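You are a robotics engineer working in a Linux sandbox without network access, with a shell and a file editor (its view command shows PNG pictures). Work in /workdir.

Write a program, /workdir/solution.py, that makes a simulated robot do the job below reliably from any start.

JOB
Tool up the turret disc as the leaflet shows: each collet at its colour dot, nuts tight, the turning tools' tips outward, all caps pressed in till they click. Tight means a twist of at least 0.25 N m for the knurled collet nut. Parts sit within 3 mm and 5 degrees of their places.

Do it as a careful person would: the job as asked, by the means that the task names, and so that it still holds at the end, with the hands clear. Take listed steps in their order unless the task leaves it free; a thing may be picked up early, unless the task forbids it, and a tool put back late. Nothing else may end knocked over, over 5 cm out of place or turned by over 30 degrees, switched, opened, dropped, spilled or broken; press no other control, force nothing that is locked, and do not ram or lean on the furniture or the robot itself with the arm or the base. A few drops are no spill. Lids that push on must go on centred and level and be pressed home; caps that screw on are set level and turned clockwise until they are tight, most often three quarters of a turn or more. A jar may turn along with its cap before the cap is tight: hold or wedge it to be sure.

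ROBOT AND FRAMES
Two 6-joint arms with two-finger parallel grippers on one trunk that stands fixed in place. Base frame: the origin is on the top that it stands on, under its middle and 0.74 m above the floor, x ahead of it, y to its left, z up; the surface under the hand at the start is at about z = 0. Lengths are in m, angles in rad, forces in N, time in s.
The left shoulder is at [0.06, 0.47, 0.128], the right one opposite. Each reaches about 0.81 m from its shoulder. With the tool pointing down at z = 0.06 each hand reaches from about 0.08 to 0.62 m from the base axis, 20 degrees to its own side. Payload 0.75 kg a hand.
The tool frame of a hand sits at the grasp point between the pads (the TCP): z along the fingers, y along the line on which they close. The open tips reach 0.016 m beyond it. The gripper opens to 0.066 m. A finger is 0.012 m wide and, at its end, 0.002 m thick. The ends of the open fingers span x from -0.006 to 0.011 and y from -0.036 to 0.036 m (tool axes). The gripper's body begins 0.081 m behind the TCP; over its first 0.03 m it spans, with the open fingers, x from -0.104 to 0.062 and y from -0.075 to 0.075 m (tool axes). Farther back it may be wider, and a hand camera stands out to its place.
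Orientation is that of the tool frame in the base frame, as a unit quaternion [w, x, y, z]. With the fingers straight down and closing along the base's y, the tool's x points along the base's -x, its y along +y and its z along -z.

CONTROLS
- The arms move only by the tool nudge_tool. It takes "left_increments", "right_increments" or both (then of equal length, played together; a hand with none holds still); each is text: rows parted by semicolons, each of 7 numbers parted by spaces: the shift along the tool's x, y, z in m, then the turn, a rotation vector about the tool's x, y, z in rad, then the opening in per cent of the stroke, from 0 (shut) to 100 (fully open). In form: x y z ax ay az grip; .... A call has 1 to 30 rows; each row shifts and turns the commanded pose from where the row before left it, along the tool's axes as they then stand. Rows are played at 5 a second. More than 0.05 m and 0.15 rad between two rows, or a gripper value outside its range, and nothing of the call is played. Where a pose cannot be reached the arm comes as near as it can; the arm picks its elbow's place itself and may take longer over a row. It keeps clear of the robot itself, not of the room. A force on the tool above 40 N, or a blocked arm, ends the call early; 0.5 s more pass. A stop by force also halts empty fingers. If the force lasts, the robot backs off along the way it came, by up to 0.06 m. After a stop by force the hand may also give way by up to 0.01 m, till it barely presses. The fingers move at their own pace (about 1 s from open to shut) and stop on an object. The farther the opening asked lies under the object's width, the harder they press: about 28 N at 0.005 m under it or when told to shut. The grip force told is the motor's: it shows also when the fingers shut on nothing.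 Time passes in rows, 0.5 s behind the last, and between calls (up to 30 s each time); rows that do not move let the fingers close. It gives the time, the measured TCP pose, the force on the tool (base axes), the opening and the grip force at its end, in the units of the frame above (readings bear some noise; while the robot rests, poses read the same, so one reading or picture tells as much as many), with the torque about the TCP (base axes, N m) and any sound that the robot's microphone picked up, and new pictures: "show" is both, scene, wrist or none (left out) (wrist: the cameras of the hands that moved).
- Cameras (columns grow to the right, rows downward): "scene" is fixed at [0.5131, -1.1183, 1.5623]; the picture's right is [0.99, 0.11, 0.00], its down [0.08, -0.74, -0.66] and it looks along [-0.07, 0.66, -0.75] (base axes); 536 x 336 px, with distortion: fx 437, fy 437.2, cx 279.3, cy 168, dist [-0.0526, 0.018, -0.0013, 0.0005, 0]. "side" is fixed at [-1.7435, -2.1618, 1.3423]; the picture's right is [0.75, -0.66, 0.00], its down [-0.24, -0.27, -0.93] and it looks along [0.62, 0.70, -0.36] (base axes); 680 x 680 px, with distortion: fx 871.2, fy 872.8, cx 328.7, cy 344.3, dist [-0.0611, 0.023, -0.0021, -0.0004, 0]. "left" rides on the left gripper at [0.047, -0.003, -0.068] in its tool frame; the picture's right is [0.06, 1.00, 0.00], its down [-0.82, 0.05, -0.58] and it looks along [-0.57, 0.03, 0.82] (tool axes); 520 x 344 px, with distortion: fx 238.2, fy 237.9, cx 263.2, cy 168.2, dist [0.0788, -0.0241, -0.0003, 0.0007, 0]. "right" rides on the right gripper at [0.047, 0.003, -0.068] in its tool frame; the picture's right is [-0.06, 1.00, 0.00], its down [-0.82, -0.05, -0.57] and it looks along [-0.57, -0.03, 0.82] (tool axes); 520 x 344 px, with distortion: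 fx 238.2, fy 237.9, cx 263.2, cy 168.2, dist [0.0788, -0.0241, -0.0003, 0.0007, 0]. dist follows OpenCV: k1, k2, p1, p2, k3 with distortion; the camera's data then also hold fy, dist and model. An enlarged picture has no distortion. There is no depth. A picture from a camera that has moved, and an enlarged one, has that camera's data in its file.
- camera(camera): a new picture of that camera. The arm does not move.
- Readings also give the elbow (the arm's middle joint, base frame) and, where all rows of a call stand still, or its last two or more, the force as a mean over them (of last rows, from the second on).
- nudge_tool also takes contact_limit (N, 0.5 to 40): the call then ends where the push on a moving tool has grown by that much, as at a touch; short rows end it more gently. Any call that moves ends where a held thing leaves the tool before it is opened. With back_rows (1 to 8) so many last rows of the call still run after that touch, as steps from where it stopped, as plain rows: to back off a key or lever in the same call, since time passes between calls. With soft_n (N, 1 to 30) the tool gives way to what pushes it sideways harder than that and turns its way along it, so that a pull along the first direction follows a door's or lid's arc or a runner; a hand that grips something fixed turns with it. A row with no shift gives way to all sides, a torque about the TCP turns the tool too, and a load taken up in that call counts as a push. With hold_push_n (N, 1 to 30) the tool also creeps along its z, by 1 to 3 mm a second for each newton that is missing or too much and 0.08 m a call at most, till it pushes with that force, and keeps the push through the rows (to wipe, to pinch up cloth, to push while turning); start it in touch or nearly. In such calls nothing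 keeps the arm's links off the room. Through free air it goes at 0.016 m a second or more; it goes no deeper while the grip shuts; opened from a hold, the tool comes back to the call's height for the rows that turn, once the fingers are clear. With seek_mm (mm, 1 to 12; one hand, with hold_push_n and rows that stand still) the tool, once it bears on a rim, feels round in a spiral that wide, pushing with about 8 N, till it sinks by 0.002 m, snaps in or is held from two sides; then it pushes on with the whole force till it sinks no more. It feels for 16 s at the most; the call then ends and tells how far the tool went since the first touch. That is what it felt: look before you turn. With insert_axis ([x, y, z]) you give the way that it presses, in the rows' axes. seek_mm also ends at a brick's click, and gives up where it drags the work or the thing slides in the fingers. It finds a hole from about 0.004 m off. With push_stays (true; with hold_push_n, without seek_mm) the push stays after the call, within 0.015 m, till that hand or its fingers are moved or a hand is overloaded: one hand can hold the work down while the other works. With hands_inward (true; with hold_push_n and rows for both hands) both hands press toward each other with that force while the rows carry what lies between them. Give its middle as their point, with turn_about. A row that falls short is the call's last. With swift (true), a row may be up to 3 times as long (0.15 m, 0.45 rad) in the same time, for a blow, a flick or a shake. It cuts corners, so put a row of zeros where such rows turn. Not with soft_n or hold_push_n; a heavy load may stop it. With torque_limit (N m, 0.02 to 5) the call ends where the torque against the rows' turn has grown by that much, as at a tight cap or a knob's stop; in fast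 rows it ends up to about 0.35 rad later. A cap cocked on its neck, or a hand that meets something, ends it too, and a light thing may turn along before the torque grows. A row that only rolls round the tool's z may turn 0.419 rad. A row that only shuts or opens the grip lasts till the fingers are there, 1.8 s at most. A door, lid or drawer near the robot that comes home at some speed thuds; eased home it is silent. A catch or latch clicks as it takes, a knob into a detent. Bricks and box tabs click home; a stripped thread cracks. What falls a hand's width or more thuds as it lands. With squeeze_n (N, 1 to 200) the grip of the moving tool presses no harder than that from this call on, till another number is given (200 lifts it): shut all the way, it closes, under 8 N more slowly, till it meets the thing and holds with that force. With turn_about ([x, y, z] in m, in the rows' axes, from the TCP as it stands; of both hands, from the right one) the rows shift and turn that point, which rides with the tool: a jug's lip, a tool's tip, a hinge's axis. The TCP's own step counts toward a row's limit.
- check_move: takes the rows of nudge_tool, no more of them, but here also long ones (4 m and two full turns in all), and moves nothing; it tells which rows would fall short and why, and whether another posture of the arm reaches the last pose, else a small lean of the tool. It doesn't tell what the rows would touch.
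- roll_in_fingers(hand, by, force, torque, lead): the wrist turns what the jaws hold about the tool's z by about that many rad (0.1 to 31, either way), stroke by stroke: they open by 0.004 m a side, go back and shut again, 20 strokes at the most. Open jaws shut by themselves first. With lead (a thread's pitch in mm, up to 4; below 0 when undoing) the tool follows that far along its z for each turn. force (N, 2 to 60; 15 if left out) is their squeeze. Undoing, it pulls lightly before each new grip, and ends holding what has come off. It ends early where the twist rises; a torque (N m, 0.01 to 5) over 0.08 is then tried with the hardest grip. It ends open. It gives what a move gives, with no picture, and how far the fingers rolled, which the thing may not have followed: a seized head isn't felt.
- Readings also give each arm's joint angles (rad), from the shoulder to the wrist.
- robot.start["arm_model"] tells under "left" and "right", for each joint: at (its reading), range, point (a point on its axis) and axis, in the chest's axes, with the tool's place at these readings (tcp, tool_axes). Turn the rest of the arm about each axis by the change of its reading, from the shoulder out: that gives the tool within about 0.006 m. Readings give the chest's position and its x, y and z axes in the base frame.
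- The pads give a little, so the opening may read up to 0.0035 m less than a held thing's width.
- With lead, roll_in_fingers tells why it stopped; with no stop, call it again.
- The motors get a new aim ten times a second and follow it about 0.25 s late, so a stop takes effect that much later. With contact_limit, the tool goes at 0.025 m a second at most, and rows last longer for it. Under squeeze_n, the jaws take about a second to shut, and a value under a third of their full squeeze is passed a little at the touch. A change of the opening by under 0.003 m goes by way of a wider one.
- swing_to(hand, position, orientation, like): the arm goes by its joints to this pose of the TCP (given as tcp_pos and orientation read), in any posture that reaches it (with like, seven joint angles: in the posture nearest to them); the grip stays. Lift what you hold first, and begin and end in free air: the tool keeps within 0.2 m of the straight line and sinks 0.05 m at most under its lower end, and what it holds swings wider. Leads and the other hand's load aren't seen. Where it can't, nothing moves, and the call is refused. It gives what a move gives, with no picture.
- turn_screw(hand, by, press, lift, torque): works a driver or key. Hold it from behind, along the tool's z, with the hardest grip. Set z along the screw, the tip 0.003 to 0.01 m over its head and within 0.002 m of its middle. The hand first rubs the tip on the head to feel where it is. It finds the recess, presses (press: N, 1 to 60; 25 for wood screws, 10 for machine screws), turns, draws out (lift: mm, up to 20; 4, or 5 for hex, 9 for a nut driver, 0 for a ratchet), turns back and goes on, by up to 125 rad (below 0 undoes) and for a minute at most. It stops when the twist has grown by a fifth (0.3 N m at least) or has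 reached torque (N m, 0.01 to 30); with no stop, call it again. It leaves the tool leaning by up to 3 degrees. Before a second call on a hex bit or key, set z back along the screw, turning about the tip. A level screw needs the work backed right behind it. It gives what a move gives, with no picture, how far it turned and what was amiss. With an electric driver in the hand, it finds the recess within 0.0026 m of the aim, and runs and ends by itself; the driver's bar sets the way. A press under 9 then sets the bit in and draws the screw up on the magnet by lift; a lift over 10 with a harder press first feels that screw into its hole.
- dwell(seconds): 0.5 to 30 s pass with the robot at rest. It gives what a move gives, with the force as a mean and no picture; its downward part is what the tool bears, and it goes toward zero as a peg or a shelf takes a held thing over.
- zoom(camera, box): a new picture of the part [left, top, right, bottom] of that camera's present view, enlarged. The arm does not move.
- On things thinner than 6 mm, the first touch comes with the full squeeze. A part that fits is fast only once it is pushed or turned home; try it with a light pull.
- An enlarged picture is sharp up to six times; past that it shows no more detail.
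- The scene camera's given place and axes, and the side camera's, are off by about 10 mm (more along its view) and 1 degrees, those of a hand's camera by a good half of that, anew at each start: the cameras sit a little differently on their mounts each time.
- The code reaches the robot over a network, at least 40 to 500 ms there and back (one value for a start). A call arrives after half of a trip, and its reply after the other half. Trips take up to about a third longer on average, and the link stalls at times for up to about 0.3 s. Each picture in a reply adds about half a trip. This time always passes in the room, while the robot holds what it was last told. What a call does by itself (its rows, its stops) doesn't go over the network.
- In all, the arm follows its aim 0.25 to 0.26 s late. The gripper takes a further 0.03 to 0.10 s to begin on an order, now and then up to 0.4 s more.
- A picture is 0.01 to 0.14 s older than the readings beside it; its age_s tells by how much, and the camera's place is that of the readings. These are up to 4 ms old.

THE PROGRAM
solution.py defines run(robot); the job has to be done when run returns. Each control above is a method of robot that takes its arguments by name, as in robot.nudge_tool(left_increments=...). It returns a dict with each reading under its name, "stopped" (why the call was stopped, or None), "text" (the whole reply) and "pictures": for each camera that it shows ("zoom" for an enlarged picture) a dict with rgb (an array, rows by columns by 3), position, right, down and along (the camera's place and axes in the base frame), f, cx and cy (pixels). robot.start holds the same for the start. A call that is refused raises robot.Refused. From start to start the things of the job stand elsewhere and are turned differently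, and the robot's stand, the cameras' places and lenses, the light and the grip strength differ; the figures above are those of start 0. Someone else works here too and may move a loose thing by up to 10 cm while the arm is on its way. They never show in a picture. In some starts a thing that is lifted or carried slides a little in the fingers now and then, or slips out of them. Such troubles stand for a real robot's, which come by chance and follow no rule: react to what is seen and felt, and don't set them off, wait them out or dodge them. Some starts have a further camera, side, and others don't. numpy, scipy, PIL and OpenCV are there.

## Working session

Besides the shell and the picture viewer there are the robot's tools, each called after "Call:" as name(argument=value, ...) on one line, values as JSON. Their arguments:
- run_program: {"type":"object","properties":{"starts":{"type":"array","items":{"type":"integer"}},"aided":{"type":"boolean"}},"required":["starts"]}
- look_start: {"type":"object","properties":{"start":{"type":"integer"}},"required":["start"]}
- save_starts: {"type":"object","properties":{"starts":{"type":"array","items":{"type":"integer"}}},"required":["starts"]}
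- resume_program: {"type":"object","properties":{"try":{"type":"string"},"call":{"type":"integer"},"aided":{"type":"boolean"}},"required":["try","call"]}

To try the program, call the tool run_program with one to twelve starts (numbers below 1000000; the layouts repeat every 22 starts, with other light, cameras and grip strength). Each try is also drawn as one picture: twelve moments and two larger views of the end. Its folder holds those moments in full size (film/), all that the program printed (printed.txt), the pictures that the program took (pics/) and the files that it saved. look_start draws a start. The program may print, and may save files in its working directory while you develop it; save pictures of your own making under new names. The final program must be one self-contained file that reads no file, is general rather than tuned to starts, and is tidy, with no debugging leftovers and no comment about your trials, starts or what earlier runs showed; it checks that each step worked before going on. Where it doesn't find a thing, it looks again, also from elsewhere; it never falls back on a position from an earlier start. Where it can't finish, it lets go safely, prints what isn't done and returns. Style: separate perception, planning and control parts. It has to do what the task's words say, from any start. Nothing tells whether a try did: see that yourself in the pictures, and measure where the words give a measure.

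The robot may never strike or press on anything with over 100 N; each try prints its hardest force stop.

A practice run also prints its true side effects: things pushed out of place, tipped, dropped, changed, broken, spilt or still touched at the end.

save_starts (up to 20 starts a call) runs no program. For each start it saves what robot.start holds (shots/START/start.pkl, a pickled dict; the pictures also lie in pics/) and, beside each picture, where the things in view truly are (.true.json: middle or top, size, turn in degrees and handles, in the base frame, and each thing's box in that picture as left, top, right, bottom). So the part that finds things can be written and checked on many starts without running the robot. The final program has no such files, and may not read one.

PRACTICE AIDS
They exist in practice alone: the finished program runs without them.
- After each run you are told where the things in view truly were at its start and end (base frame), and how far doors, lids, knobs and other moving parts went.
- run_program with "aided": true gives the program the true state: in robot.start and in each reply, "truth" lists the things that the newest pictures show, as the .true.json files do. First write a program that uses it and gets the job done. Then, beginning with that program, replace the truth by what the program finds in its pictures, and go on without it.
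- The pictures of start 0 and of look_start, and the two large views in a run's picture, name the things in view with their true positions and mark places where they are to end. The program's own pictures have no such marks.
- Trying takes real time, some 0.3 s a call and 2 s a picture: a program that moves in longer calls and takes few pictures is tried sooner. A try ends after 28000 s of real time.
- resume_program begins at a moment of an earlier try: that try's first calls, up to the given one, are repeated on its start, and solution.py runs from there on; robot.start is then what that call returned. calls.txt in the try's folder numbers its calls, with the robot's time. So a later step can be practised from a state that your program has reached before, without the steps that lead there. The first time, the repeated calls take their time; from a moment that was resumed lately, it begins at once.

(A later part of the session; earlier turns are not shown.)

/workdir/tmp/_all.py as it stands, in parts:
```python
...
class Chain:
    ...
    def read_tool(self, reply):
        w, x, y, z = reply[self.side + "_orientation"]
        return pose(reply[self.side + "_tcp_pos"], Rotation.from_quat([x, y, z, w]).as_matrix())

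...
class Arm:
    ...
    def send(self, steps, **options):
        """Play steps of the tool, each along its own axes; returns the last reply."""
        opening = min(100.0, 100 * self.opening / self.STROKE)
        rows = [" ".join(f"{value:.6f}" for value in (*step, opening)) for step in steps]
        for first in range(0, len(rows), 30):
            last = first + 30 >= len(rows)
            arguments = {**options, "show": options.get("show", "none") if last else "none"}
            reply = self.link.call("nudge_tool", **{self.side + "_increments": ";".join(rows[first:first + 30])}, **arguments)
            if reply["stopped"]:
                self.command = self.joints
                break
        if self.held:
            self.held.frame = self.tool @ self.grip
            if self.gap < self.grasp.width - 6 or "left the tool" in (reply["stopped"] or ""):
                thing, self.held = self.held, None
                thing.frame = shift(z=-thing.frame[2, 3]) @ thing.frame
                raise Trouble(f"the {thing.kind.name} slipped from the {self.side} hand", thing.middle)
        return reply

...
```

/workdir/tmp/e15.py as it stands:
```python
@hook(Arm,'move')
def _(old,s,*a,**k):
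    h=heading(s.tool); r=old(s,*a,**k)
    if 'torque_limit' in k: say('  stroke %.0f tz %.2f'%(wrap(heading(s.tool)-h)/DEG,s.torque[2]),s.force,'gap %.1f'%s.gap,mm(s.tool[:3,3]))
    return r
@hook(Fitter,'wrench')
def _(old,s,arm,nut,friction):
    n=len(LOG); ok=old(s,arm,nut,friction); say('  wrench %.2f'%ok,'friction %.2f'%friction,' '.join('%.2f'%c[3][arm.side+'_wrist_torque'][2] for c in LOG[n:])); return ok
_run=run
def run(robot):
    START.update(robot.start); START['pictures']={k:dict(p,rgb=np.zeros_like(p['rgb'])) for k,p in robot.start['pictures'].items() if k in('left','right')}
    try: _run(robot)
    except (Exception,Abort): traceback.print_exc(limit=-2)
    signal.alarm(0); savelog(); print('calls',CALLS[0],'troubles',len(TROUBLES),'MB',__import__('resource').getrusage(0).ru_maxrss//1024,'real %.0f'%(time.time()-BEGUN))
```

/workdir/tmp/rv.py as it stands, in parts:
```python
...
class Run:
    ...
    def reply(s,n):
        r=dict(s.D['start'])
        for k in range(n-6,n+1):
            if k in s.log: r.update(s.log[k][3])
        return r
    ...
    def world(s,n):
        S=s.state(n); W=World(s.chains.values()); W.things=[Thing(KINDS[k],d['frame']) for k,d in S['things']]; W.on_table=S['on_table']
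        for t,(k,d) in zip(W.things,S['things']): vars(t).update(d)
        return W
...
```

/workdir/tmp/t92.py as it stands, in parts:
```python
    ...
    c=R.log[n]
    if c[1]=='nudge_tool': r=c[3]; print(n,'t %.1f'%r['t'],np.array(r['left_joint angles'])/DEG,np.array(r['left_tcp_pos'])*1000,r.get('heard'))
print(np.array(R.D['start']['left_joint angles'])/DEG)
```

```bash
cd /workdir && cat src/b_kinematics.py; cat tmp/t123.py
```

```text
# =============================================================================
# Geometry: the arms
# =============================================================================

class Chain:
    """One arm's kinematics, and the calibration that turns readings into true poses."""

    # Joint offsets, joint sag per N m, then the camera's shift and turn on its mount.
    ERROR_SPREAD = np.array([1 * DEG, 0.5 * DEG, 0.5 * DEG, 3 * DEG, 2 * DEG, 3 * DEG]
                            + [0.001 * DEG, 0.05 * DEG, 0.1 * DEG, 0.3 * DEG, 0.3 * DEG, 0.3 * DEG]
                            + [4 * MM, 4 * MM, 8 * MM, 0.5 * DEG, 0.5 * DEG, 0.5 * DEG])

    def __init__(self, start, side):
        model = start["arm_model"][side]
        joints = [0, 1, 3, 4, 5, 6]
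        points = np.array(model["point"])[joints] + start["chest position"]
        mirror = math.copysign(1, model["axis"][0][2])
        self.side = side
        self.signs = np.array([mirror, 1, 1, mirror, 1, mirror])
        self.limits = np.sort(np.array(model["range"])[joints] * self.signs[:, None], axis=1)
        self.shoulder = points[1]
        self.upper = np.linalg.norm(points[2] - points[1])
        self.fore = np.linalg.norm(points[4] - points[2])
        self.hand = np.linalg.norm(np.add(model["tcp"], start["chest position"]) - points[4])
        elbow = points[2] - points[1]
        outward = rot(UP * mirror * model["at"][0]) @ X_AXIS
        self.crank = math.atan2(elbow @ outward, elbow[2]) - model["at"][1]
        self.mount = inverse(self.read_tool(start)) @ View(start["pictures"][side]).frame
        self.errors = np.zeros(len(self.ERROR_SPREAD))
        self.calibrated = False
        self.camera_gains = np.ones(3, np.float32)

    def read_tool(self, reply):
        w, x, y, z = reply[self.side + "_orientation"]
        return pose(reply[self.side + "_tcp_pos"], Rotation.from_quat([x, y, z, w]).as_matrix())

    def links(self, q):
        """A point on each joint's axis, the axes, and the tool's pose."""
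        yawed = rot(UP * q[0])
        elbow = self.shoulder + yawed @ rot(Y_AXIS * (q[1] + self.crank))[:, 2] * self.upper
        fore = yawed @ rot(Y_AXIS * (q[1] + q[2]))
        wrist = elbow + fore[:, 2] * self.fore
        rolled = fore @ rot(UP * q[3])
        tool = rolled @ rot(Y_AXIS * q[4]) @ rot(UP * q[5])
        points = np.array([self.shoulder, self.shoulder, elbow, wrist, wrist, wrist])
        axes = np.array([UP, yawed[:, 1], yawed[:, 1], fore[:, 2], rolled[:, 1], tool[:, 2]])
        return points, axes, pose(wrist + tool[:, 2] * self.hand, tool)

    def stretch(self, tools):
        """How far the wrist is from the shoulder, as a share of the straight arm."""
        wrists = tools[..., :3, 3] - tools[..., :3, 2] * self.hand - self.shoulder
        return np.linalg.norm(wrists, axis=-1) / (self.upper + self.fore)

    def joints_for(self, tools):
        """Joint angles for one or many poses, elbow up and wrist unflipped; the nearest if out of reach."""
        x, y, z = np.moveaxis(tools[..., :3, 3] - tools[..., :3, 2] * self.hand - self.shoulder, -1, 0)
        span = np.clip(self.stretch(tools), 0.02, 1 - 1e-6) * (self.upper + self.fore)
        slope = np.arctan2(np.hypot(x, y), z)
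        upper = slope - np.arccos((span ** 2 + self.upper ** 2 - self.fore ** 2) / (2 * span * self.upper))
        fore = slope + np.arccos((span ** 2 + self.fore ** 2 - self.upper ** 2) / (2 * span * self.fore))
        yaw = np.arctan2(y, x)
        across = np.stack([-np.sin(yaw), np.cos(yaw), 0 * yaw], axis=-1)
        along = np.stack([np.cos(yaw) * np.sin(fore), np.sin(yaw) * np.sin(fore), np.cos(fore)], axis=-1)
        wrist = np.stack([np.cross(across, along), across, along], axis=-2) @ tools[..., :3, :3]
        return np.stack([yaw, upper - self.crank, fore - upper + self.crank,
                         np.arctan2(wrist[..., 1, 2], wrist[..., 0, 2]), np.arccos(np.clip(wrist[..., 2, 2], -1, 1)),
                         np.arctan2(wrist[..., 2, 1], -wrist[..., 2, 0])], axis=-1)

    def allowed(self, q):
        """The nearest joint angles that stay short of the joints' ends."""
        return np.clip(q, self.limits[:, 0] + 0.06, self.limits[:, 1] - 0.06)

    def play(self, q):
        """How far each joint trails its command before friction lets it move."""
        reach = np.linalg.norm((self.links(q)[2][:3, 3] - self.shoulder)[:2])
        return np.array([2.4, 4 + 21 * reach, 9, 2.2, 3.8, 2.4]) * 1e-3

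    def strain(self, tools, heavy=False, leeway=0):
        """How awkward each pose is for the arm; infinite where it should not go, unless there is leeway.

        In a nearly straight arm the joints' friction reads as a large force, the more so under a heavy load.
        """
        q, stretch, margin = self.joints_for(tools), self.stretch(tools), 0.16 - 0.07 * leeway
        inside = ((q > self.limits[:, 0] + margin) & (q < self.limits[:, 1] - margin)).all(axis=-1)
        possible = (inside & (stretch < 0.977 + 0.01 * leeway) & (q[..., 4] > (15 - 3 * leeway) * DEG)
                    & (np.abs(q[..., 0]) < 2.2))
        cost = (ramp(stretch, 0.9, 0.945 if heavy else 0.975) * 3 + ramp(q[..., 4], 40 * DEG, 14 * DEG) * 2
                + ramp(np.abs(q[..., 3]), 0.8, 2.9) * 2 + ramp(np.abs(q[..., 5]), 0.5, 2.9) * 0.6)
        return np.where(possible, cost, np.inf)

    def correction(self, q, errors):
        """The motion, in the base frame, from the pose that is read to the true one."""
        points, axes, tool = self.links(q)
        shoulder, elbow, wrist = points[1:4]
        centres = np.array([shoulder, 0.4 * shoulder + 0.6 * elbow, 0.65 * elbow + 0.35 * wrist,
                            0.15 * elbow + 0.85 * wrist, 0.75 * wrist + 0.25 * tool[:3, 3],
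                            apply(tool, (-0.01, 0, -0.09))])
        weights = np.array([0, 7.7, 3.1, 4.0, 2.0, 6.4])
        carried = np.cumsum(weights[::-1])[::-1, None]
        moments = np.cumsum((centres * weights[:, None])[::-1], axis=0)[::-1] - points * carried
        torques = moments[:, 0] * axes[:, 1] - moments[:, 1] * axes[:, 0]
        motion = np.eye(4)
        for point, axis, angle in zip(points, axes, errors[:6] + errors[6:12] * torques):
            turned = rot(axis * angle)
            motion = motion @ pose(point - turned @ point, turned)
        return motion

    def true_tool(self, read, errors=None):
        errors = self.errors if errors is None else errors
        return self.correction(self.joints_for(read), errors) @ read

    def true_mount(self, errors=None):
        return self.mount @ twist((self.errors if errors is None else errors)[12:])

    def true_camera(self, read, errors=None):
        return self.true_tool(read, errors) @ self.true_mount(errors)

    def reading_for(self, true):
        """The pose that must be read for the tool to be truly at the given one."""
        read = true
        for _ in range(3):
            read = read @ inverse(self.true_tool(read)) @ true
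        return read
exec(open('/workdir/tmp/rv.py').read())
R=Run('041_start167'); step=STEPS[-1]; chains=list(R.chains.values())
for n in (1302,1342,1383,1423,1464,1510,1551):
    W=R.world(n); W.setbacks=[]
    t=[t for t in W.things if t.kind in PARTS and not t.fitted][0]
    t0=time.time(); th,r=choose_part(W,chains,step,[t]); print(n,round(r.cost,1),r.way,r.start.grasp and r.start.grasp.family[1:],r.start.opening,r.start.chain and np.round(r.start.tool[:3,2],2),round(time.time()-t0,1))
```

```bash
cd /workdir && grep -n "pick blue cap \[ 9" -A3 runs/0*_start*/dev.txt | cut -c1-170 | grep -v "^runs/043_start161" | head -40; cat > tmp/t130.py <<'E'
exec(open('/workdir/tmp/rv.py').read())
R=Run('043_start161')
for n in (240,241,242,243,266,267,268,269,297,298,299,300,301,302):
    c=R.log.get(n)
    if c and c[1]=='nudge_tool':
        r=R.reply(n); T=R.chains['left'].read_tool(r)
        txt=c[3].get('text','')
        print(n,np.round(T[:3,3]*1000),np.round(T[:3,2],2),np.round(T[:3,1],2),np.round(r['left_joint angles'],2),[l for l in txt.split('\n') if 'reach' in l][:1])
E
python3 tmp/t130.py
```

```text
runs/035_start137/dev.txt:12:[150] pick blue cap [ 98.1 335.9  12. ] up 1.0 l p25 h16 w32 c0.1 o48
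runs/035_start137/dev.txt-13-[152]  pre 0.86 [0.3 0.7 0.1]
runs/035_start137/dev.txt-14-[159]  grabbed gap 30.5 [ 0.5  0.2  0.4 -0.  -0.2 -0.1]
runs/035_start137/dev.txt-15-[163] insert the blue cap at station 3 l p24 h16 w32 c0.9 o48
--
runs/037_start144/dev.txt:13:[162] pick blue cap [ 91.7 212.5  13.3] up 1.0 l p-4 h14 w32 c0.0 o48
runs/037_start144/dev.txt-14-[164]  pre 0.80 [ 0.5  0.6 -0.6]
runs/037_start144/dev.txt-15-[171]  grabbed gap 30.3 [-0.   0.2 -0.5 -0.1 -0.  -0.4]
runs/037_start144/dev.txt-16-[175] insert the blue cap at station 3 l p-5 h14 w32 c0.1 o48
--
runs/040_start159/dev.txt:33:[264] pick blue cap [ 96.1 339.   12.8] up 1.0 l p4 h14 w32 c0.1 o48
runs/040_start159/dev.txt-34-[266]  pre 0.78 [1.2 0.5 0.1]
runs/040_start159/dev.txt-35-[272]  grabbed gap 30.1 [ 0.6  0.6 -0.1 -0.2  0.3  0.2]
runs/040_start159/dev.txt-36-[276] insert the blue cap at station 8 l p5 h14 w32 c0.1 o48
--
runs/041_start166/dev.txt:12:[175] pick blue cap [ 90.7 211.9  12.5] up 1.0 l p-4 h14 w32 c0.0 o48
runs/041_start166/dev.txt-13-[177]  pre 0.84 [ 0.7  0.1 -0.1]
runs/041_start166/dev.txt-14-[183]  grabbed gap 30.4 [ 0.2  0.7  0.9 -0.3  0.1  0.5]
runs/041_start166/dev.txt-15-[187] insert the blue cap at station 3 l p-4 h13 w32 c0.3 o48
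--
--
--
--
--
--
runs/043_start166/dev.txt:12:[171] pick blue cap [ 91.  212.3  10.8] up 1.0 l p-4 h14 w32 c0.0 o48
runs/043_start166/dev.txt-13-[173]  pre 0.69 [ 0.6 -0.5  0.4]
runs/043_start166/dev.txt-14-[179]  grabbed gap 30.2 [-0.5  0.4  0.5 -0.4  0.1  0.3]
runs/043_start166/dev.txt-15-[183] insert the blue cap at station 3 l p-4 h13 w32 c0.2 o48
240 [106. 357.  96.] [-0.04  0.24 -0.97] [0.96 0.28 0.03] [ 1.25 -0.54  0.    2.54 -0.04  1.38 -0.02] []
242 [106. 358.  92.] [-0.03  0.24 -0.97] [0.96 0.28 0.03] [ 1.25 -0.54  0.    2.56 -0.04  1.36 -0.02] ["left hand out of reach, approached as far as the arm can: row 1 (row 1: the arm would meet the robot's body; short by 0.01 m and 0.0 rad)"]
243 [107. 359.  91.] [-0.03  0.24 -0.97] [0.96 0.28 0.04] [ 1.25 -0.54  0.    2.56 -0.05  1.36 -0.02] ["left hand out of reach, approached as far as the arm can: row 1 (row 1: the arm would meet the robot's body; short by 0.006 m and 0.0 rad)"]
266 [112. 330.  82.] [-0.12  0.63 -0.77] [0.98 0.22 0.02] [ 1.29 -0.04  0.    2.32 -0.06  1.56 -0.04] []
268 [105. 353.  49.] [-0.13  0.63 -0.76] [0.97 0.22 0.02] [ 1.29 -0.01  0.    2.44 -0.05  1.42 -0.03] []
269 [105. 354.  47.] [-0.13  0.63 -0.76] [0.97 0.22 0.02] [ 1.29 -0.    0.    2.44 -0.05  1.41 -0.02] ["left hand out of reach, approached as far as the arm can: row 1 (row 1: the arm would meet the robot's body; short by 0.004 m and 0.0 rad)"]
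297 [110. 356.  97.] [-0.1   0.3  -0.95] [0.92 0.39 0.03] [ 1.19 -0.46  0.    2.5  -0.02  1.42  0.04] []
299 [110. 357.  95.] [-0.1   0.3  -0.95] [0.92 0.39 0.03] [ 1.19 -0.46  0.    2.51 -0.02  1.41  0.03] ["left hand out of reach, approached as far as the arm can: row 1 (row 1: the arm would meet the robot's body; short by 0.01 m and 0.035 rad)"]
300 [112. 356.  89.] [-0.1   0.29 -0.95] [0.92 0.39 0.02] [ 1.18 -0.44  0.    2.52 -0.02  1.38  0.02] []
301 [112. 356.  84.] [-0.1   0.29 -0.95] [0.92 0.39 0.03] [ 1.18 -0.44  0.    2.53 -0.02  1.35  0.02] []
302 [112. 356.  84.] [-0.1   0.29 -0.95] [0.92 0.39 0.03] [ 1.18 -0.44  0.    2.54 -0.02  1.35  0.02] ["left hand out of reach, approached as far as the arm can: row 1 (row 1: the arm would meet the robot's body; short by 0.007 m and 0.0 rad)"]
```

```bash
cd /workdir && grep -n "pick blue cap" runs/*_start161/dev.txt runs/*_start117/dev.txt runs/*_start139/dev.txt 2>/dev/null| cut -c1-170 | head -20; ls runs | tr '\n' ' ' | cut -c1-3000
```

```text
runs/040_start161/dev.txt:12:[174] pick blue cap [184.1 321.8  12.5] up 1.0 l p0 h14 w32 c0.0 o48
runs/040_start161/dev.txt:21:[209] pick blue cap [287.5 484.9  12.4] up 1.0 l p0 h14 w32 c0.0 o48
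runs/040_start161/dev.txt:36:[274] pick blue cap [274.8 319.9  12.7] up 1.0 l p0 h14 w32 c0.0 o48
runs/043_start161/dev.txt:12:[171] pick blue cap [287.8 484.8  12.4] up 1.0 l p0 h14 w32 c0.0 o48
runs/043_start161/dev.txt:21:[206] pick blue cap [274.8 320.2  12.9] up 1.0 l p0 h14 w32 c0.0 o48
runs/043_start161/dev.txt:30:[239] pick blue cap [ 93.6 380.4  16.3] up 1.0 l p14 h14 w32 c12.1 o48
runs/043_start161/dev.txt:35:[265] pick blue cap [ 94.1 382.8  16.7] up 1.0 l p39 h16 w32 c13.9 o48
runs/043_start161/dev.txt:39:[296] pick blue cap [ 94.7 382.8  17.1] up 1.0 l p19 h14 w32 c15.2 o48
runs/043_start161/dev.txt:44:[324] pick blue cap [ 94.1 382.9  17.1] up 1.0 l p39 h16 w32 c16.1 o48
runs/043_start161/dev.txt:48:[355] pick blue cap [ 95.1 382.2  16.9] up 1.0 l p19 h14 w32 c17.9 o48
runs/043_start161/dev.txt:55:[383] pick blue cap [ 94.3 381.9  17.1] up 1.0 l p14 h16 w32 c19.9 o48
runs/043_start161/dev.txt:60:[409] pick blue cap [ 94.8 382.6  16.5] up 1.0 l p39 h16 w32 c17.6 o48
runs/043_start161/dev.txt:64:[440] pick blue cap [ 94.7 382.1  17.1] up 1.0 l p39 h16 w32 c19.8 o48
runs/043_start161/dev.txt:68:[471] pick blue cap [ 94.8 382.3  17.2] up 1.0 l p19 h14 w32 c21.8 o48
runs/037_start139/dev.txt:12:[146] pick blue cap [274.7 319.8  13.3] up 1.0 l p-4 h14 w32 c0.0 o48
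runs/037_start139/dev.txt:21:[183] pick blue cap [288.  485.7  12.7] up 1.0 l p0 h14 w32 c0.0 o48
runs/037_start139/dev.txt:30:[215] pick blue cap [184.  322.9  14.2] up 1.0 l p0 h14 w32 c0.0 o48
002_start0 003_start0 004_start0 005_start0 006_start0 007_start0 008_start0 009_start0 009_start22 009_start44 010_start44 011_start44 012_start110 012_start111 012_start112 012_start113 012_start114 012_start115 012_start116 012_start117 012_start118 012_start119 013_start120 013_start121 013_start122 013_start123 013_start124 013_start125 013_start126 013_start127 013_start128 013_start129 014_start0 014_start1 015_start130 015_start131 015_start132 015_start133 016_start112 016_start114 016_start117 016_start123 016_start125 016_start127 017_start0 018_start0 018_start1 019_start111 019_start112 020_start111 020_start112 021_start111 022_start111 023_start134 023_start135 023_start136 024_start134 025_start134 025_start135 025_start136 026_start134 027_start134 028_start134 029_start134 029_start135 029_start136 030_start134 031_start134 031_start136 032_start134 033_start134 033_start136 034_start134 035_start134 035_start136 035_start137 035_start138 036_start118 037_start139 037_start140 037_start141 037_start142 037_start143 037_start144 037_start145 037_start146 038_start147 038_start148 038_start149 038_start150 038_start151 038_start152 038_start153 038_start154 039_start147 039_start148 039_start149 039_start150 039_start151 039_start152 039_start153 039_start154 040_start155 040_start156 040_start157 040_start158 040_start159 040_start160 040_start161 040_start162 041_start163 041_start164 041_start165 041_start166 041_start167 041_start168 041_start169 041_start170 042_start171 042_start172 042_start173 042_start174 042_start175 042_start176 042_start177 042_start178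 043_start157 043_start158 043_start160 043_start161 043_start163 043_start165 043_start166 043_start170 
```

```bash
cd /workdir && ls runs/043_start161 | head -30; head -5 runs/043_start161/dev.txt | cut -c1-900; sed -n 26,33p runs/043_start161/dev.txt | cut -c1-400; ls runs/043_start161/*.txt runs/043_start161/*.json 2>/dev/null; cat tmp/show.py
```

```text
calls.txt
dev.txt
film
film.png
log.pkl
n0140_pre.png
n0152_held.png
n0154_seat.png
n0173_pre.png
n0185_held.png
n0187_seat.png
n0208_pre.png
n0220_held.png
n0222_seat.png
n0241_pre.png
n0267_pre.png
n0298_pre.png
n0326_pre.png
n0357_pre.png
n0385_pre.png
n0411_pre.png
n0442_pre.png
n0473_pre.png
n0478_pre.png
n0492_held.png
n0494_seat.png
n0514_done.png
n0516_pre.png
n0549_pre.png
n0567_held.png
[0] == the survey t=0 real 0
[137] == the orange cap in the middle t=344 real 350
[137] pick orange cap [454.5 358.7  48.8] up 1.0 l p0 h12 w52 c0.0 o66
[140]  pre 0.86 [0.3 0.8 0. ]
[146]  grabbed gap 50.5 [-0.9 -0.1 -0.8 -0.5  0.2 -0.4]
[222]  seat disc 0.74/134 [0.7 0.4 0.5]
[231]  lower True (0.3, 0) -0.1,0.8,30 0.6,-0.2,25 0.2,0.6,21 0.7,-0.5,17 0.3,0.6,14 0.4,0.3,13 0.5,0.1,8(4N) 0.6,-0.1,4(4N) 0.6,-0.1,2
[232]     snap 
[239] == the blue cap at station 8 t=485 real 435
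[239] pick blue cap [ 93.6 380.4  16.3] up 1.0 l p14 h14 w32 c12.1 o48
[241]  pre 0.55 [ 0.1  0.7 -0.6]
[242]      a pose was out of reach
[243]      a pose was out of reach
runs/043_start161/calls.txt
runs/043_start161/dev.txt
runs/043_start161/printed.txt
import sys,glob,cv2,numpy as np
run=sys.argv[1]; ims=[]
for n in sys.argv[3:]:
    f=glob.glob('/workdir/runs/%s/n%04d_*.png'%(run,int(n)))[0]
    im=(np.clip((cv2.imread(f)/255.)**0.7,0,1)*255).astype(np.uint8); im=cv2.resize(im,None,fx=1.25,fy=1.25,interpolation=cv2.INTER_CUBIC)
    cv2.putText(im,f.split('/')[-1][1:-4],(4,16),0,0.55,(0,255,255),2); ims.append(im)
nc=int(sys.argv[2]); h=max(i.shape[0] for i in ims); w=max(i.shape[1] for i in ims)
ims=[np.pad(i,((0,h-i.shape[0]),(0,w-i.shape[1]),(0,0))) for i in ims]
while len(ims)%nc: ims.append(np.zeros_like(ims[0]))
cv2.imwrite('/workdir/tmp/v.png',np.vstack([np.hstack(ims[i:i+nc]) for i in range(0,len(ims),nc)]))
```

```bash
cd /workdir && python3 tmp/show.py 043_start161 2 241 267; cat > tmp/t131.py <<'E'
exec(open('/workdir/tmp/rv.py').read())
R=Run('043_start161')
for n in (137,239,265,440):
    W=R.world(n); print(n,[(np.round(t.frame[:3,3]*1000).tolist(),t.fitted) for t in W.things if t.kind.name=='blue cap'])
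E
python3 tmp/t131.py; cat runs/043_start161/printed.txt | cut -c1-200 | tail -8
```

```text
137 [([275.0, 320.0, 1.0], False), ([94.0, 380.0, 4.0], False), ([288.0, 485.0, 0.0], False)]
239 [([440.0, 223.0, 48.0], True), ([94.0, 380.0, 4.0], False), ([369.0, 48.0, 48.0], True)]
265 [([440.0, 223.0, 48.0], True), ([94.0, 381.0, 4.0], False), ([369.0, 48.0, 48.0], True)]
440 [([440.0, 223.0, 48.0], True), ([369.0, 48.0, 48.0], True), ([94.0, 380.0, 4.0], False)]
the green collet at station 7: the green collet slipped from the right hand
the green collet at station 7: the green collet slipped from the right hand
DROP reamer [252. -47. 103.]
the reamer at station 7: the reamer slipped from the right hand
DROP threading tool [ 381. -237.  106.]
the threading tool at station 5: the threading tool slipped from the right hand
The disc is tooled up.
calls 1673 troubles 15 MB 307 real 2534
```

View /workdir/tmp/v.png

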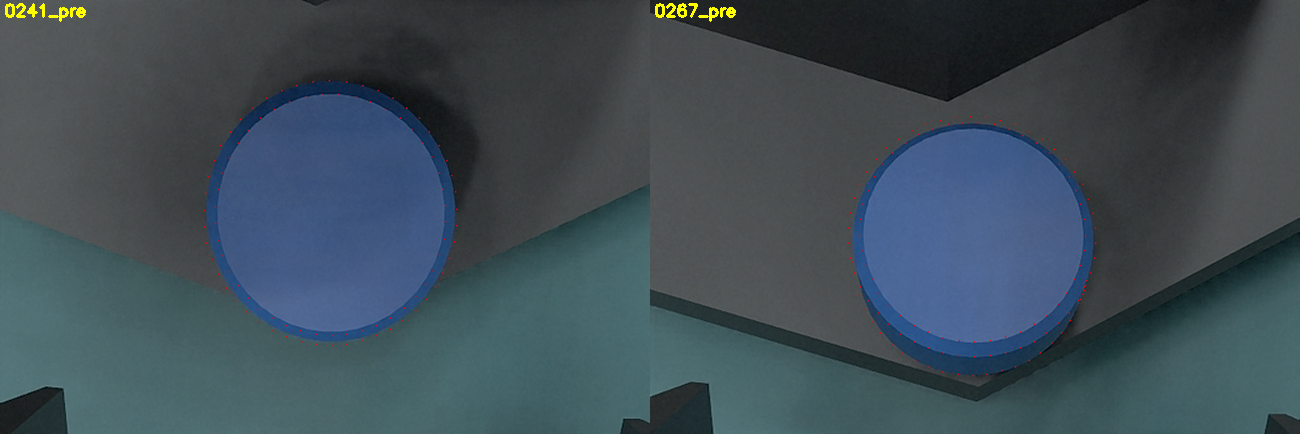

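```bash
cd /workdir && grep -h "wrench" tmp/e15.py | head; for r in runs/04[0-3]_start*; do echo -n "$(basename $r) "; grep -a "wrench\|== the nut\|== the.*nut" $r/dev.txt | sed -e 's/.*== .*/|/' -e 's/.*wrench[^0-9]*\([0-9.]*\).*/\1/' | tr '\n' ' '; echo; done | cut -c1-200
```

```text
@hook(Fitter,'wrench')
    n=len(LOG); ok=old(s,arm,nut,friction); say('  wrench %.2f'%ok,'friction %.2f'%friction,' '.join('%.2f'%c[3][arm.side+'_wrist_torque'][2] for c in LOG[n:])); return ok
040_start155 | 0.09 | 0.08 | 0.06 
040_start156 | 0.05 | 0.11 | 0.09 
040_start157 | 0.08 | 0.13 | 0.08 
040_start158 | 0.07 | 0.12 | 0.09 
040_start159 
040_start160 | 0.07 | 0.09 | 0.09 
040_start161 | 0.10 | 0.08 | 0.06 
040_start162 | 0.06 | 0.12 | 0.06 
041_start163 | 0.04 | 0.12 | 0.09 
041_start164 | 0.10 | 0.10 | 0.08 
041_start165 | 0.10 | 0.11 | 0.07 
041_start166 | 0.07 | 0.10 | 0.07 
041_start167 | 0.07 | 0.13 | 0.05 
041_start168 | 0.07 | 0.12 | 0.07 
041_start169 | 0.06 | 0.15 | 0.07 
041_start170 | 0.07 | 0.07 | 0.10 
042_start171 | 0.56 | 0.50 | 0.41 
042_start172 | 0.45 | 0.45 | 0.44 
042_start173 | 0.43 | 0.43 | 0.51 
042_start174 | 0.42 | 0.41 | 0.42 
042_start175 | 0.41 | 0.59 | 0.42 
042_start176 | 0.41 | 0.48 | 0.40 
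042_start177 | 0.41 | 0.51 | 0.46 
042_start178 | 0.45 | 0.58 | 0.41 
043_start157 | 0.41 | 0.43 | 0.42 
043_start158 | 0.48 | 0.49 | 0.51 
043_start160 | 0.44 | 0.42 | 0.48 
043_start161 | 0.47 | 0.41 | 0.49 
043_start163 | 0.50 | 0.43 | 0.43 
043_start165 | 0.48 | 0.51 | 0.60 
043_start166 | 0.50 | 0.41 | 
043_start170 | 0.35 0.30 0.30 0.29 0.32 0.37 0.22 0.22 0.31 0.28 0.06 0.40 | 0.39 0.32 0.28 0.29 0.24 0.26 0.28 0.28 0.30 0.26 0.27 0.29 0.27 0.34 0.34 | 0.28 0.20 0.20 0.20 0.23 0.24 0.17 0.18 0.18 0
```

```bash
cd /workdir && grep -a -n "shut to 0" -B4 runs/043_start163/dev.txt | head -24 | cut -c1-200; ls runs/043_start163 | grep pre | tr '\n' ' ' | cut -c1-600
```

```text
109-[760] hand over [240.   92.  201.5] l p120 h11 w18 c0.5 o30 | r p39 h57 w32 c0.1 o44
110-[762]  held 0.13 [25.6  1.1 14.5] [ 0.  -3.7 -0.1]
111-[764]  held 0.15 [26.6  1.  14.7] [-0.1 -3.1  0.1]
112-[767]  offer 0.10/192 [-0.2  1.  -0.1]
113:[773] TROUBLE the fingers shut to 0 mm on the turning holder
114-[798] hand over [340.   92.  201.5] l p120 h11 w18 c0.5 o30 | r p39 h57 w32 c0.1 o44
115-[801]  held 0.17 [15.8  1.2  8.6] [ 0.1 -2.5 -0. ]
116-[803]  held 0.07 [27.   0.  11.9] [ 0.  3. -0.]
117-[806]  offer 0.13/194 [-0.1  0.9  0.8]
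118:[813] TROUBLE the fingers shut to 0 mm on the turning holder
119-[841] hand over [240.  -28.  201.5] l p120 h11 w18 c0.6 o30 | r p39 h57 w32 c0.1 o44
120-[844]  held 0.20 [20.8  0.8  2.7] [ 0.  -2.3  0.1]
121-[846]  held 0.17 [22.8  0.9  2.8] [ 0.1 -6.   0. ]
122-[849]  offer 0.14/200 [-0.2  1.1 -0.5]
123:[856] TROUBLE the fingers shut to 0 mm on the turning holder
124-[894] hand over [240.   92.  201.5] l p120 h11 w18 c0.4 o30 | r p39 h57 w32 c0.5 o44
125-[897]  held 0.06 [25.4  1.   5. ] [-0.   3.5  0. ]
126-[899]  held 0.03 [27.6 -1.  15.4] [ 0.  -2.9  0. ]
127-[903]  offer 0.11/192 [0.1 0.6 0.4]
128:[910] TROUBLE the fingers shut to 0 mm on the turning holder
129-[942] hand over [324.   87.7 201.5] l p120 h11 w18 c0.7 o30 | r p39 h57 w32 c0.4 o44
130-[946]  held 0.18 [14.2  0.7  3.9] [0.  3.  0.1]
131-[948]  held 0.08 [17.4 -1.1 13.9] [ 0.2 -2.8  0. ]
132-[952]  offer 0.09/189 [0.  0.5 0.4]
n0142_pre.png n0174_pre.png n0210_pre.png n0242_pre.png n0303_pre.png n0380_pre.png n0440_pre.png n0624_pre.png n0675_pre.png n0711_pre.png n0749_pre.png n1165_pre.png n1201_pre.png n1261_pre.png n1314_pre.png n1345_pre.png n1381_pre.png n1440_pre.png n1499_pre.png n1545_pre.png n1582_pre.png n1677_pre.png n1893_pre.png n1950_pre.png n2066_pre.png n2098_pre.png 
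```

```bash
cd /workdir && grep -a -n "== the.*nut" -A22 runs/043_start170/dev.txt | cut -c1-210 | head -90; grep -a "wrench" runs/041_start170/dev.txt | cut -c1-200
```

```text
199:[1421] == the nut at station 7 t=2885 real 2069
200-[1421] pick nut [ 239.9 -278.1   14.2] up 1.0 r p39 h9 w41 c0.3 o58
201-[1423]  pre 0.79 [ 0.4  0.9 -0.1]
202-[1429]  grabbed gap 40.5 [-0.1 -0.7  0.6  0.   0.3 -0.1]
203-[1433] insert the nut at station 7 r p40 h9 w41 c2.1 o58
204-[1435] DROP nut [306.7 -84.1 223.5]
205-[1437] TROUBLE the nut slipped from the right hand
206-[1471] pick nut [322.9  47.   89.7] up 0.0 r p50 h13 w41 c1.1 o58
207-[1474]  pre 0.61 [-0.6 -1.6 -0.4]
208-[1481]  grabbed gap 40.2 [ 0.7  0.4 -1.2  0.2 -0.4 -0.7]
209-[1486] insert the nut at station 7 r p49 h14 w41 c2.0 o58
210-[1489]  held 0.65 [-0.2 -0.1  0.9] [-0.1 -0.8 -0.1]
211-[1491]  seat disc 0.72/89 [-0.3 -0.1 -0.5]
212-[1492]  seat collet holder 0.64/33 [ 0.1  0.9 -0.2]
213-[1510]  lower True (0.3, 0) -0.0,-2.5,82 0.4,-0.5,81 0.6,-0.9,75 -0.6,-0.2,68 -0.4,-0.7,61 0.1,-1.6,54 -0.0,0.4,47 0.4,-0.4,40 0.1,-0.6,34 -0.1,-0.4,30 0.0,-0.0,27 0.2,-0.5,22 0.2,-0.2,18 0.1,-0.4,15 0.1,-0
214-[1517]  done 0.63 [-0.2  0.3  6.2] tilt 0.2
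215-[1520]  done 0.55 [0.2 0.4 7.5] tilt 1.1
216-[1532]   stroke 150 tz 0.07 [ 5.1 -5.5  2.9] gap 40.2 [374.   94.5 118.9]
217-[1538]   stroke 150 tz 0.07 [ 4.8 -3.9  4.7] gap 40.2 [374.8  95.1 120.7]
218-[1544]   stroke 151 tz 0.11 [ 4.7 -6.2  7.3] gap 40.2 [374.2  94.4 119.3]
219-[1550]   stroke 150 tz 0.05 [ 3.9 -3.7  4.7] gap 40.2 [375.1  95.  118.7]
220-[1556]   stroke 150 tz 0.03 [ 5.  -4.3  6.9] gap 40.2 [374.7  94.6 117.2]
221-[1561]      stopped in row 11 (left hand): the torque grew by the amount asked; th
--
263:[1864] == the nut at station 4 t=3696 real 2882
264-[1864] pick nut [ 316.2 -222.2   13.3] up 1.0 r p-19 h10 w41 c0.2 o58
265-[1867]  pre 0.76 [-0.6 -0.3  0.4]
266-[1873]  grabbed gap 41.3 [-0.6  0.3  0.1 -1.   0.4  0.4]
267-[1877] insert the nut at station 4 r p-19 h10 w41 c0.5 o58
268-[1879]  held 0.45 [-1.3 -0.   0.4] [ 0.5  0.3 -0.2]
269-[1881]  seat disc 0.61/136 [-0.5 -0.   0.1]
270-[1882]  seat collet holder 0.54/67 [ 0.7  0.1 -0.2]
271-[1900]  lower True (0.3, 0) 0.1,2.2,84 -0.1,1.2,77 -0.4,1.0,69 0.4,0.9,65 0.1,1.0,58 0.6,1.1,52 -0.4,1.2,45 0.6,1.5,42 0.4,1.4,36 0.1,1.4,31 1.1,0.2,30 0.3,0.2,26 0.3,0.2,23 0.8,0.3,21 -0.2,0.2,18 0.1,0.1,1
272-[1907]  done 0.46 [0.3 0.3 6.3] tilt 1.7
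273-[1909]  done 0.56 [0.5 0.  5. ] tilt 0.4
274-[1918]   stroke -90 tz 0.10 [-9.3 -9.4  0.6] gap 40.8 [443.2 -80.3 120.8]
275-[1922]   stroke -90 tz 0.10 [-5.8 -8.2  0.9] gap 40.8 [444.4 -80.9 122.4]
276-[1926]   stroke -90 tz 0.06 [-6.8 -8.7  0.9] gap 40.8 [442.4 -80.8 120.1]
277-[1930]   stroke -89 tz 0.09 [-8.5 -9.   0. ] gap 40.8 [442.2 -80.5 119.7]
278-[1934]   stroke -90 tz 0.06 [-9.  -9.2  0.6] gap 40.5 [443.1 -80.6 119.4]
279-[1938]   stroke -90 tz 0.06 [-8.4 -9.8 -0.8] gap 40.5 [443.  -80.8 118.9]
280-[1942]   stroke -89 tz 0.07 [-7.1 -8.4  0.4] gap 40.2 [443.2 -80.8 119. ]
281-[1946]   stroke -90 tz 0.05 [-6.1 -6.8  0. ] gap 40.2 [442.9 -80.7 118.1]
282-[1950]   stroke -90 tz 0.11 [-5.4 -6.1  1.9] gap 40.2 [442.3 -80.8 118.2]
283-[1954]   stroke -90 tz 0.06 [ -8.8 -10.7   1.4] gap 40.2 [442.4 -80.4 117.4]
284-[1958]   stroke -90 tz 0.08 [ -8.3 -10.    0.5] gap 40.2 [443.5 -80.8 116.5]
285-[1962]   stroke -89 tz 0.16 [-4.9 -8.3  0.6] gap 40.2 [443.7 -80.8 116.2]
--
343:[2276] == the nut at station 2 t=4338 real 3466
344-[2276] pick nut [ 339.8 -308.9   12.8] up 1.0 r p0 h9 w41 c0.0 o58
345-[2278]  pre 0.75 [0.2 0.1 0.2]
346-[2284]  grabbed gap 40.5 [-0.3  0.4  0.5 -0.3  0.3 -0.3]
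347-[2288] insert the nut at station 2 r p0 h9 w41 c0.1 o58
348-[2290]  held 0.43 [ 0.  -0.1 -0.2] [-0.1  1.2 -0. ]
349-[2292]  seat disc 0.72/227 [ 0.1  0.2 -0.3]
350-[2293]  seat collet holder 0.56/151 [ 0.   0.3 -0.4]
351-[2310]  lower True (0.3, 0) 0.0,0.5,85 0.5,0.6,79 -0.6,0.5,70 0.7,0.6,66 0.2,0.4,58 0.3,0.6,53 -0.6,0.4,46 0.5,1.1,42 0.1,0.7,36 -0.4,0.5,31 1.0,-0.1,29 0.6,-0.3,25 0.0,-0.5,21 0.9,-0.1,18 0.6,0.1,15 -0.0,-
352-[2318]  done 0.57 [ 0.2 -0.4  4.8] tilt 0.6
353-[2320]  done 0.73 [-0.2 -0.1  5.2] tilt 0.2
354-[2330]   stroke 150 tz 0.03 [0.2 0.9 0.1] gap 40.2 [300.8 -79.6 120.6]
355-[2336]   stroke 151 tz 0.13 [1.3 1.  6.8] gap 40.2 [300.8 -79.6 121.2]
356-[2342]   stroke 151 tz 0.09 [1.7 1.  8.6] gap 40.2 [300.1 -79.  120.3]
357-[2348]   stroke 151 tz 0.08 [0.5 1.8 6.8] gap 40.2 [299.7 -78.5 118.2]
358-[2354]   stroke 151 tz 0.08 [2.7 4.3 2.2] gap 40.2 [300.  -78.9 115.9]
359-[2359]      stopped in row 11 (right hand): the torque grew by the amount asked; t
360-[2359]   stroke -49 tz -0.10 [2.6 2.2 2. ] gap 40.5 [299.5 -78.8 114.2]
361-[2374]   wrench 0.28 friction 0.08 0.06 0.11 0.24 0.19 0.24 0.06 0.04 0.11 0.27 0.31 0.35 0.36 0.30
362-[2376]      stopped in row 11 (right hand): the force on the tool passed its limit
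363-[2376]   stroke -47 tz -0.04 [-1.4 -2.8 -0.6] gap 25.9 [ 300.8 -100.1  113.2]
364-[2391]   wrench 0.20 friction 0.08 -0.02 0.22 0.20 0.19 0.03 0.12 0.07 0.15 0.20 0.20 0.26 0.13 0.28
365-[2393]      stopped in row 12 (right hand): the force on the tool passed its limit
[863]   wrench True friction 0.07 -0.03 0.06 0.11 0.18 0.39 0.43 0.52
[983]   wrench True friction 0.07 0.15 0.29 0.26 0.21 0.17 0.11 0.07 0.21 0.35 0.37 0.48
[1088]   wrench True friction 0.10 0.00 0.20 0.34 0.35 0.43 0.46 0.37 0.35 0.05 0.21 0.24 0.25 0.29
```

```bash
cd /workdir && sed -n 100,112p runs/043_start163/dev.txt | cut -c1-200; python3 tmp/show.py 043_start163 3 749 762 767; cat src/o_strokes.py
```

```text
[724] insert the turning holder at station 5 l p-4 h38 w46 c0.0 o62
[726]  held 0.49 [-0.3 -0.2 -0. ] [0.2 0.2 0.2]
[728]  seat disc 0.80/55 [ 0.2 -0.7  0.6]
[739]  lower True (0.3, 0) -1.3,0.4,45 -0.0,-0.4,46 2.2,-2.3,45 0.7,-0.7,37 0.0,-0.1,33 0.7,0.3,29 0.9,0.0,27 0.7,0.0,20 1.2,0.1,14 0.6,0.1,7 0.9,-0.1,1(5N)
[747]  done 0.67 [ 1.1 -0.5  1.4] tilt 0.2
[747] == the turning holder at station 1 t=1280 real 957
[747] pick turning holder [190.  541.2  24.1] up 0.0 l p119 h11 w18 c0.4 o34
[749]  pre 0.53 [ 1.9  1.5 -0.2]
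[756]  grabbed gap 19.4 [-0.7 -0.7  1.2  0.2  0.3  0.5]
[760] hand over [240.   92.  201.5] l p120 h11 w18 c0.5 o30 | r p39 h57 w32 c0.1 o44
[762]  held 0.13 [25.6  1.1 14.5] [ 0.  -3.7 -0.1]
[764]  held 0.15 [26.6  1.  14.7] [-0.1 -3.1  0.1]
[767]  offer 0.10/192 [-0.2  1.  -0.1]
# =============================================================================
# Planning: turning a nut
# =============================================================================

STROKE_STEP = 15 * DEG


def plan_stroke(chains, obstacles, frame):
    """The best chain, and its run of tool poses clockwise round a seated nut; (None, None) if no hand gets at it."""
    best = (np.inf, None, None)
    for pitch, chain in itertools.product(sorted(range(-35, 36, 5), key=abs), chains):
        if 0.08 * abs(pitch) > best[0]:
            break
        grasp = pitched(17 * MM, 0, pitch * DEG, 7 * MM) @ shift(2 * MM)
        tools = np.array([frame @ turn(UP, -k * STROKE_STEP) @ grasp for k in range(24)])
        costs = np.maximum(chain.strain(tools), chain.strain(tools @ shift(z=-BACK_OFF * 0.7)))
        for k in np.flatnonzero(np.isfinite(costs)):
            room = obstacles.clearance_along(hand_at(NUT_OPENING), way_in(tools[k]))
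            costs[k] += 1.5 * ramp(room, 8 * MM, 2 * MM) if room > 2 * MM else np.inf
        joints = chain.joints_for(tools)
        for first, count in itertools.product(range(24), range(3, 16)):
            run = np.arange(first, first + count) % 24
            cost = 0.08 * abs(pitch) + costs[run].max() + 12 / (count - 1)
            if cost < best[0] and np.abs(np.diff(joints[run], axis=0)).max() < 0.45:
                best = (cost, chain, tools[run])
    return best[1:]


def stroke_from(tool, tools):
    """Waypoints, a quarter turn apart at most, from where the tool is on a run of poses to its end."""
    here = np.argmin([abs(wrap(heading(other) - heading(tool))) for other in tools])
    return list(tools[np.linspace(here, len(tools) - 1, (len(tools) - here) // 7 + 2)[1:].round().astype(int)])
```

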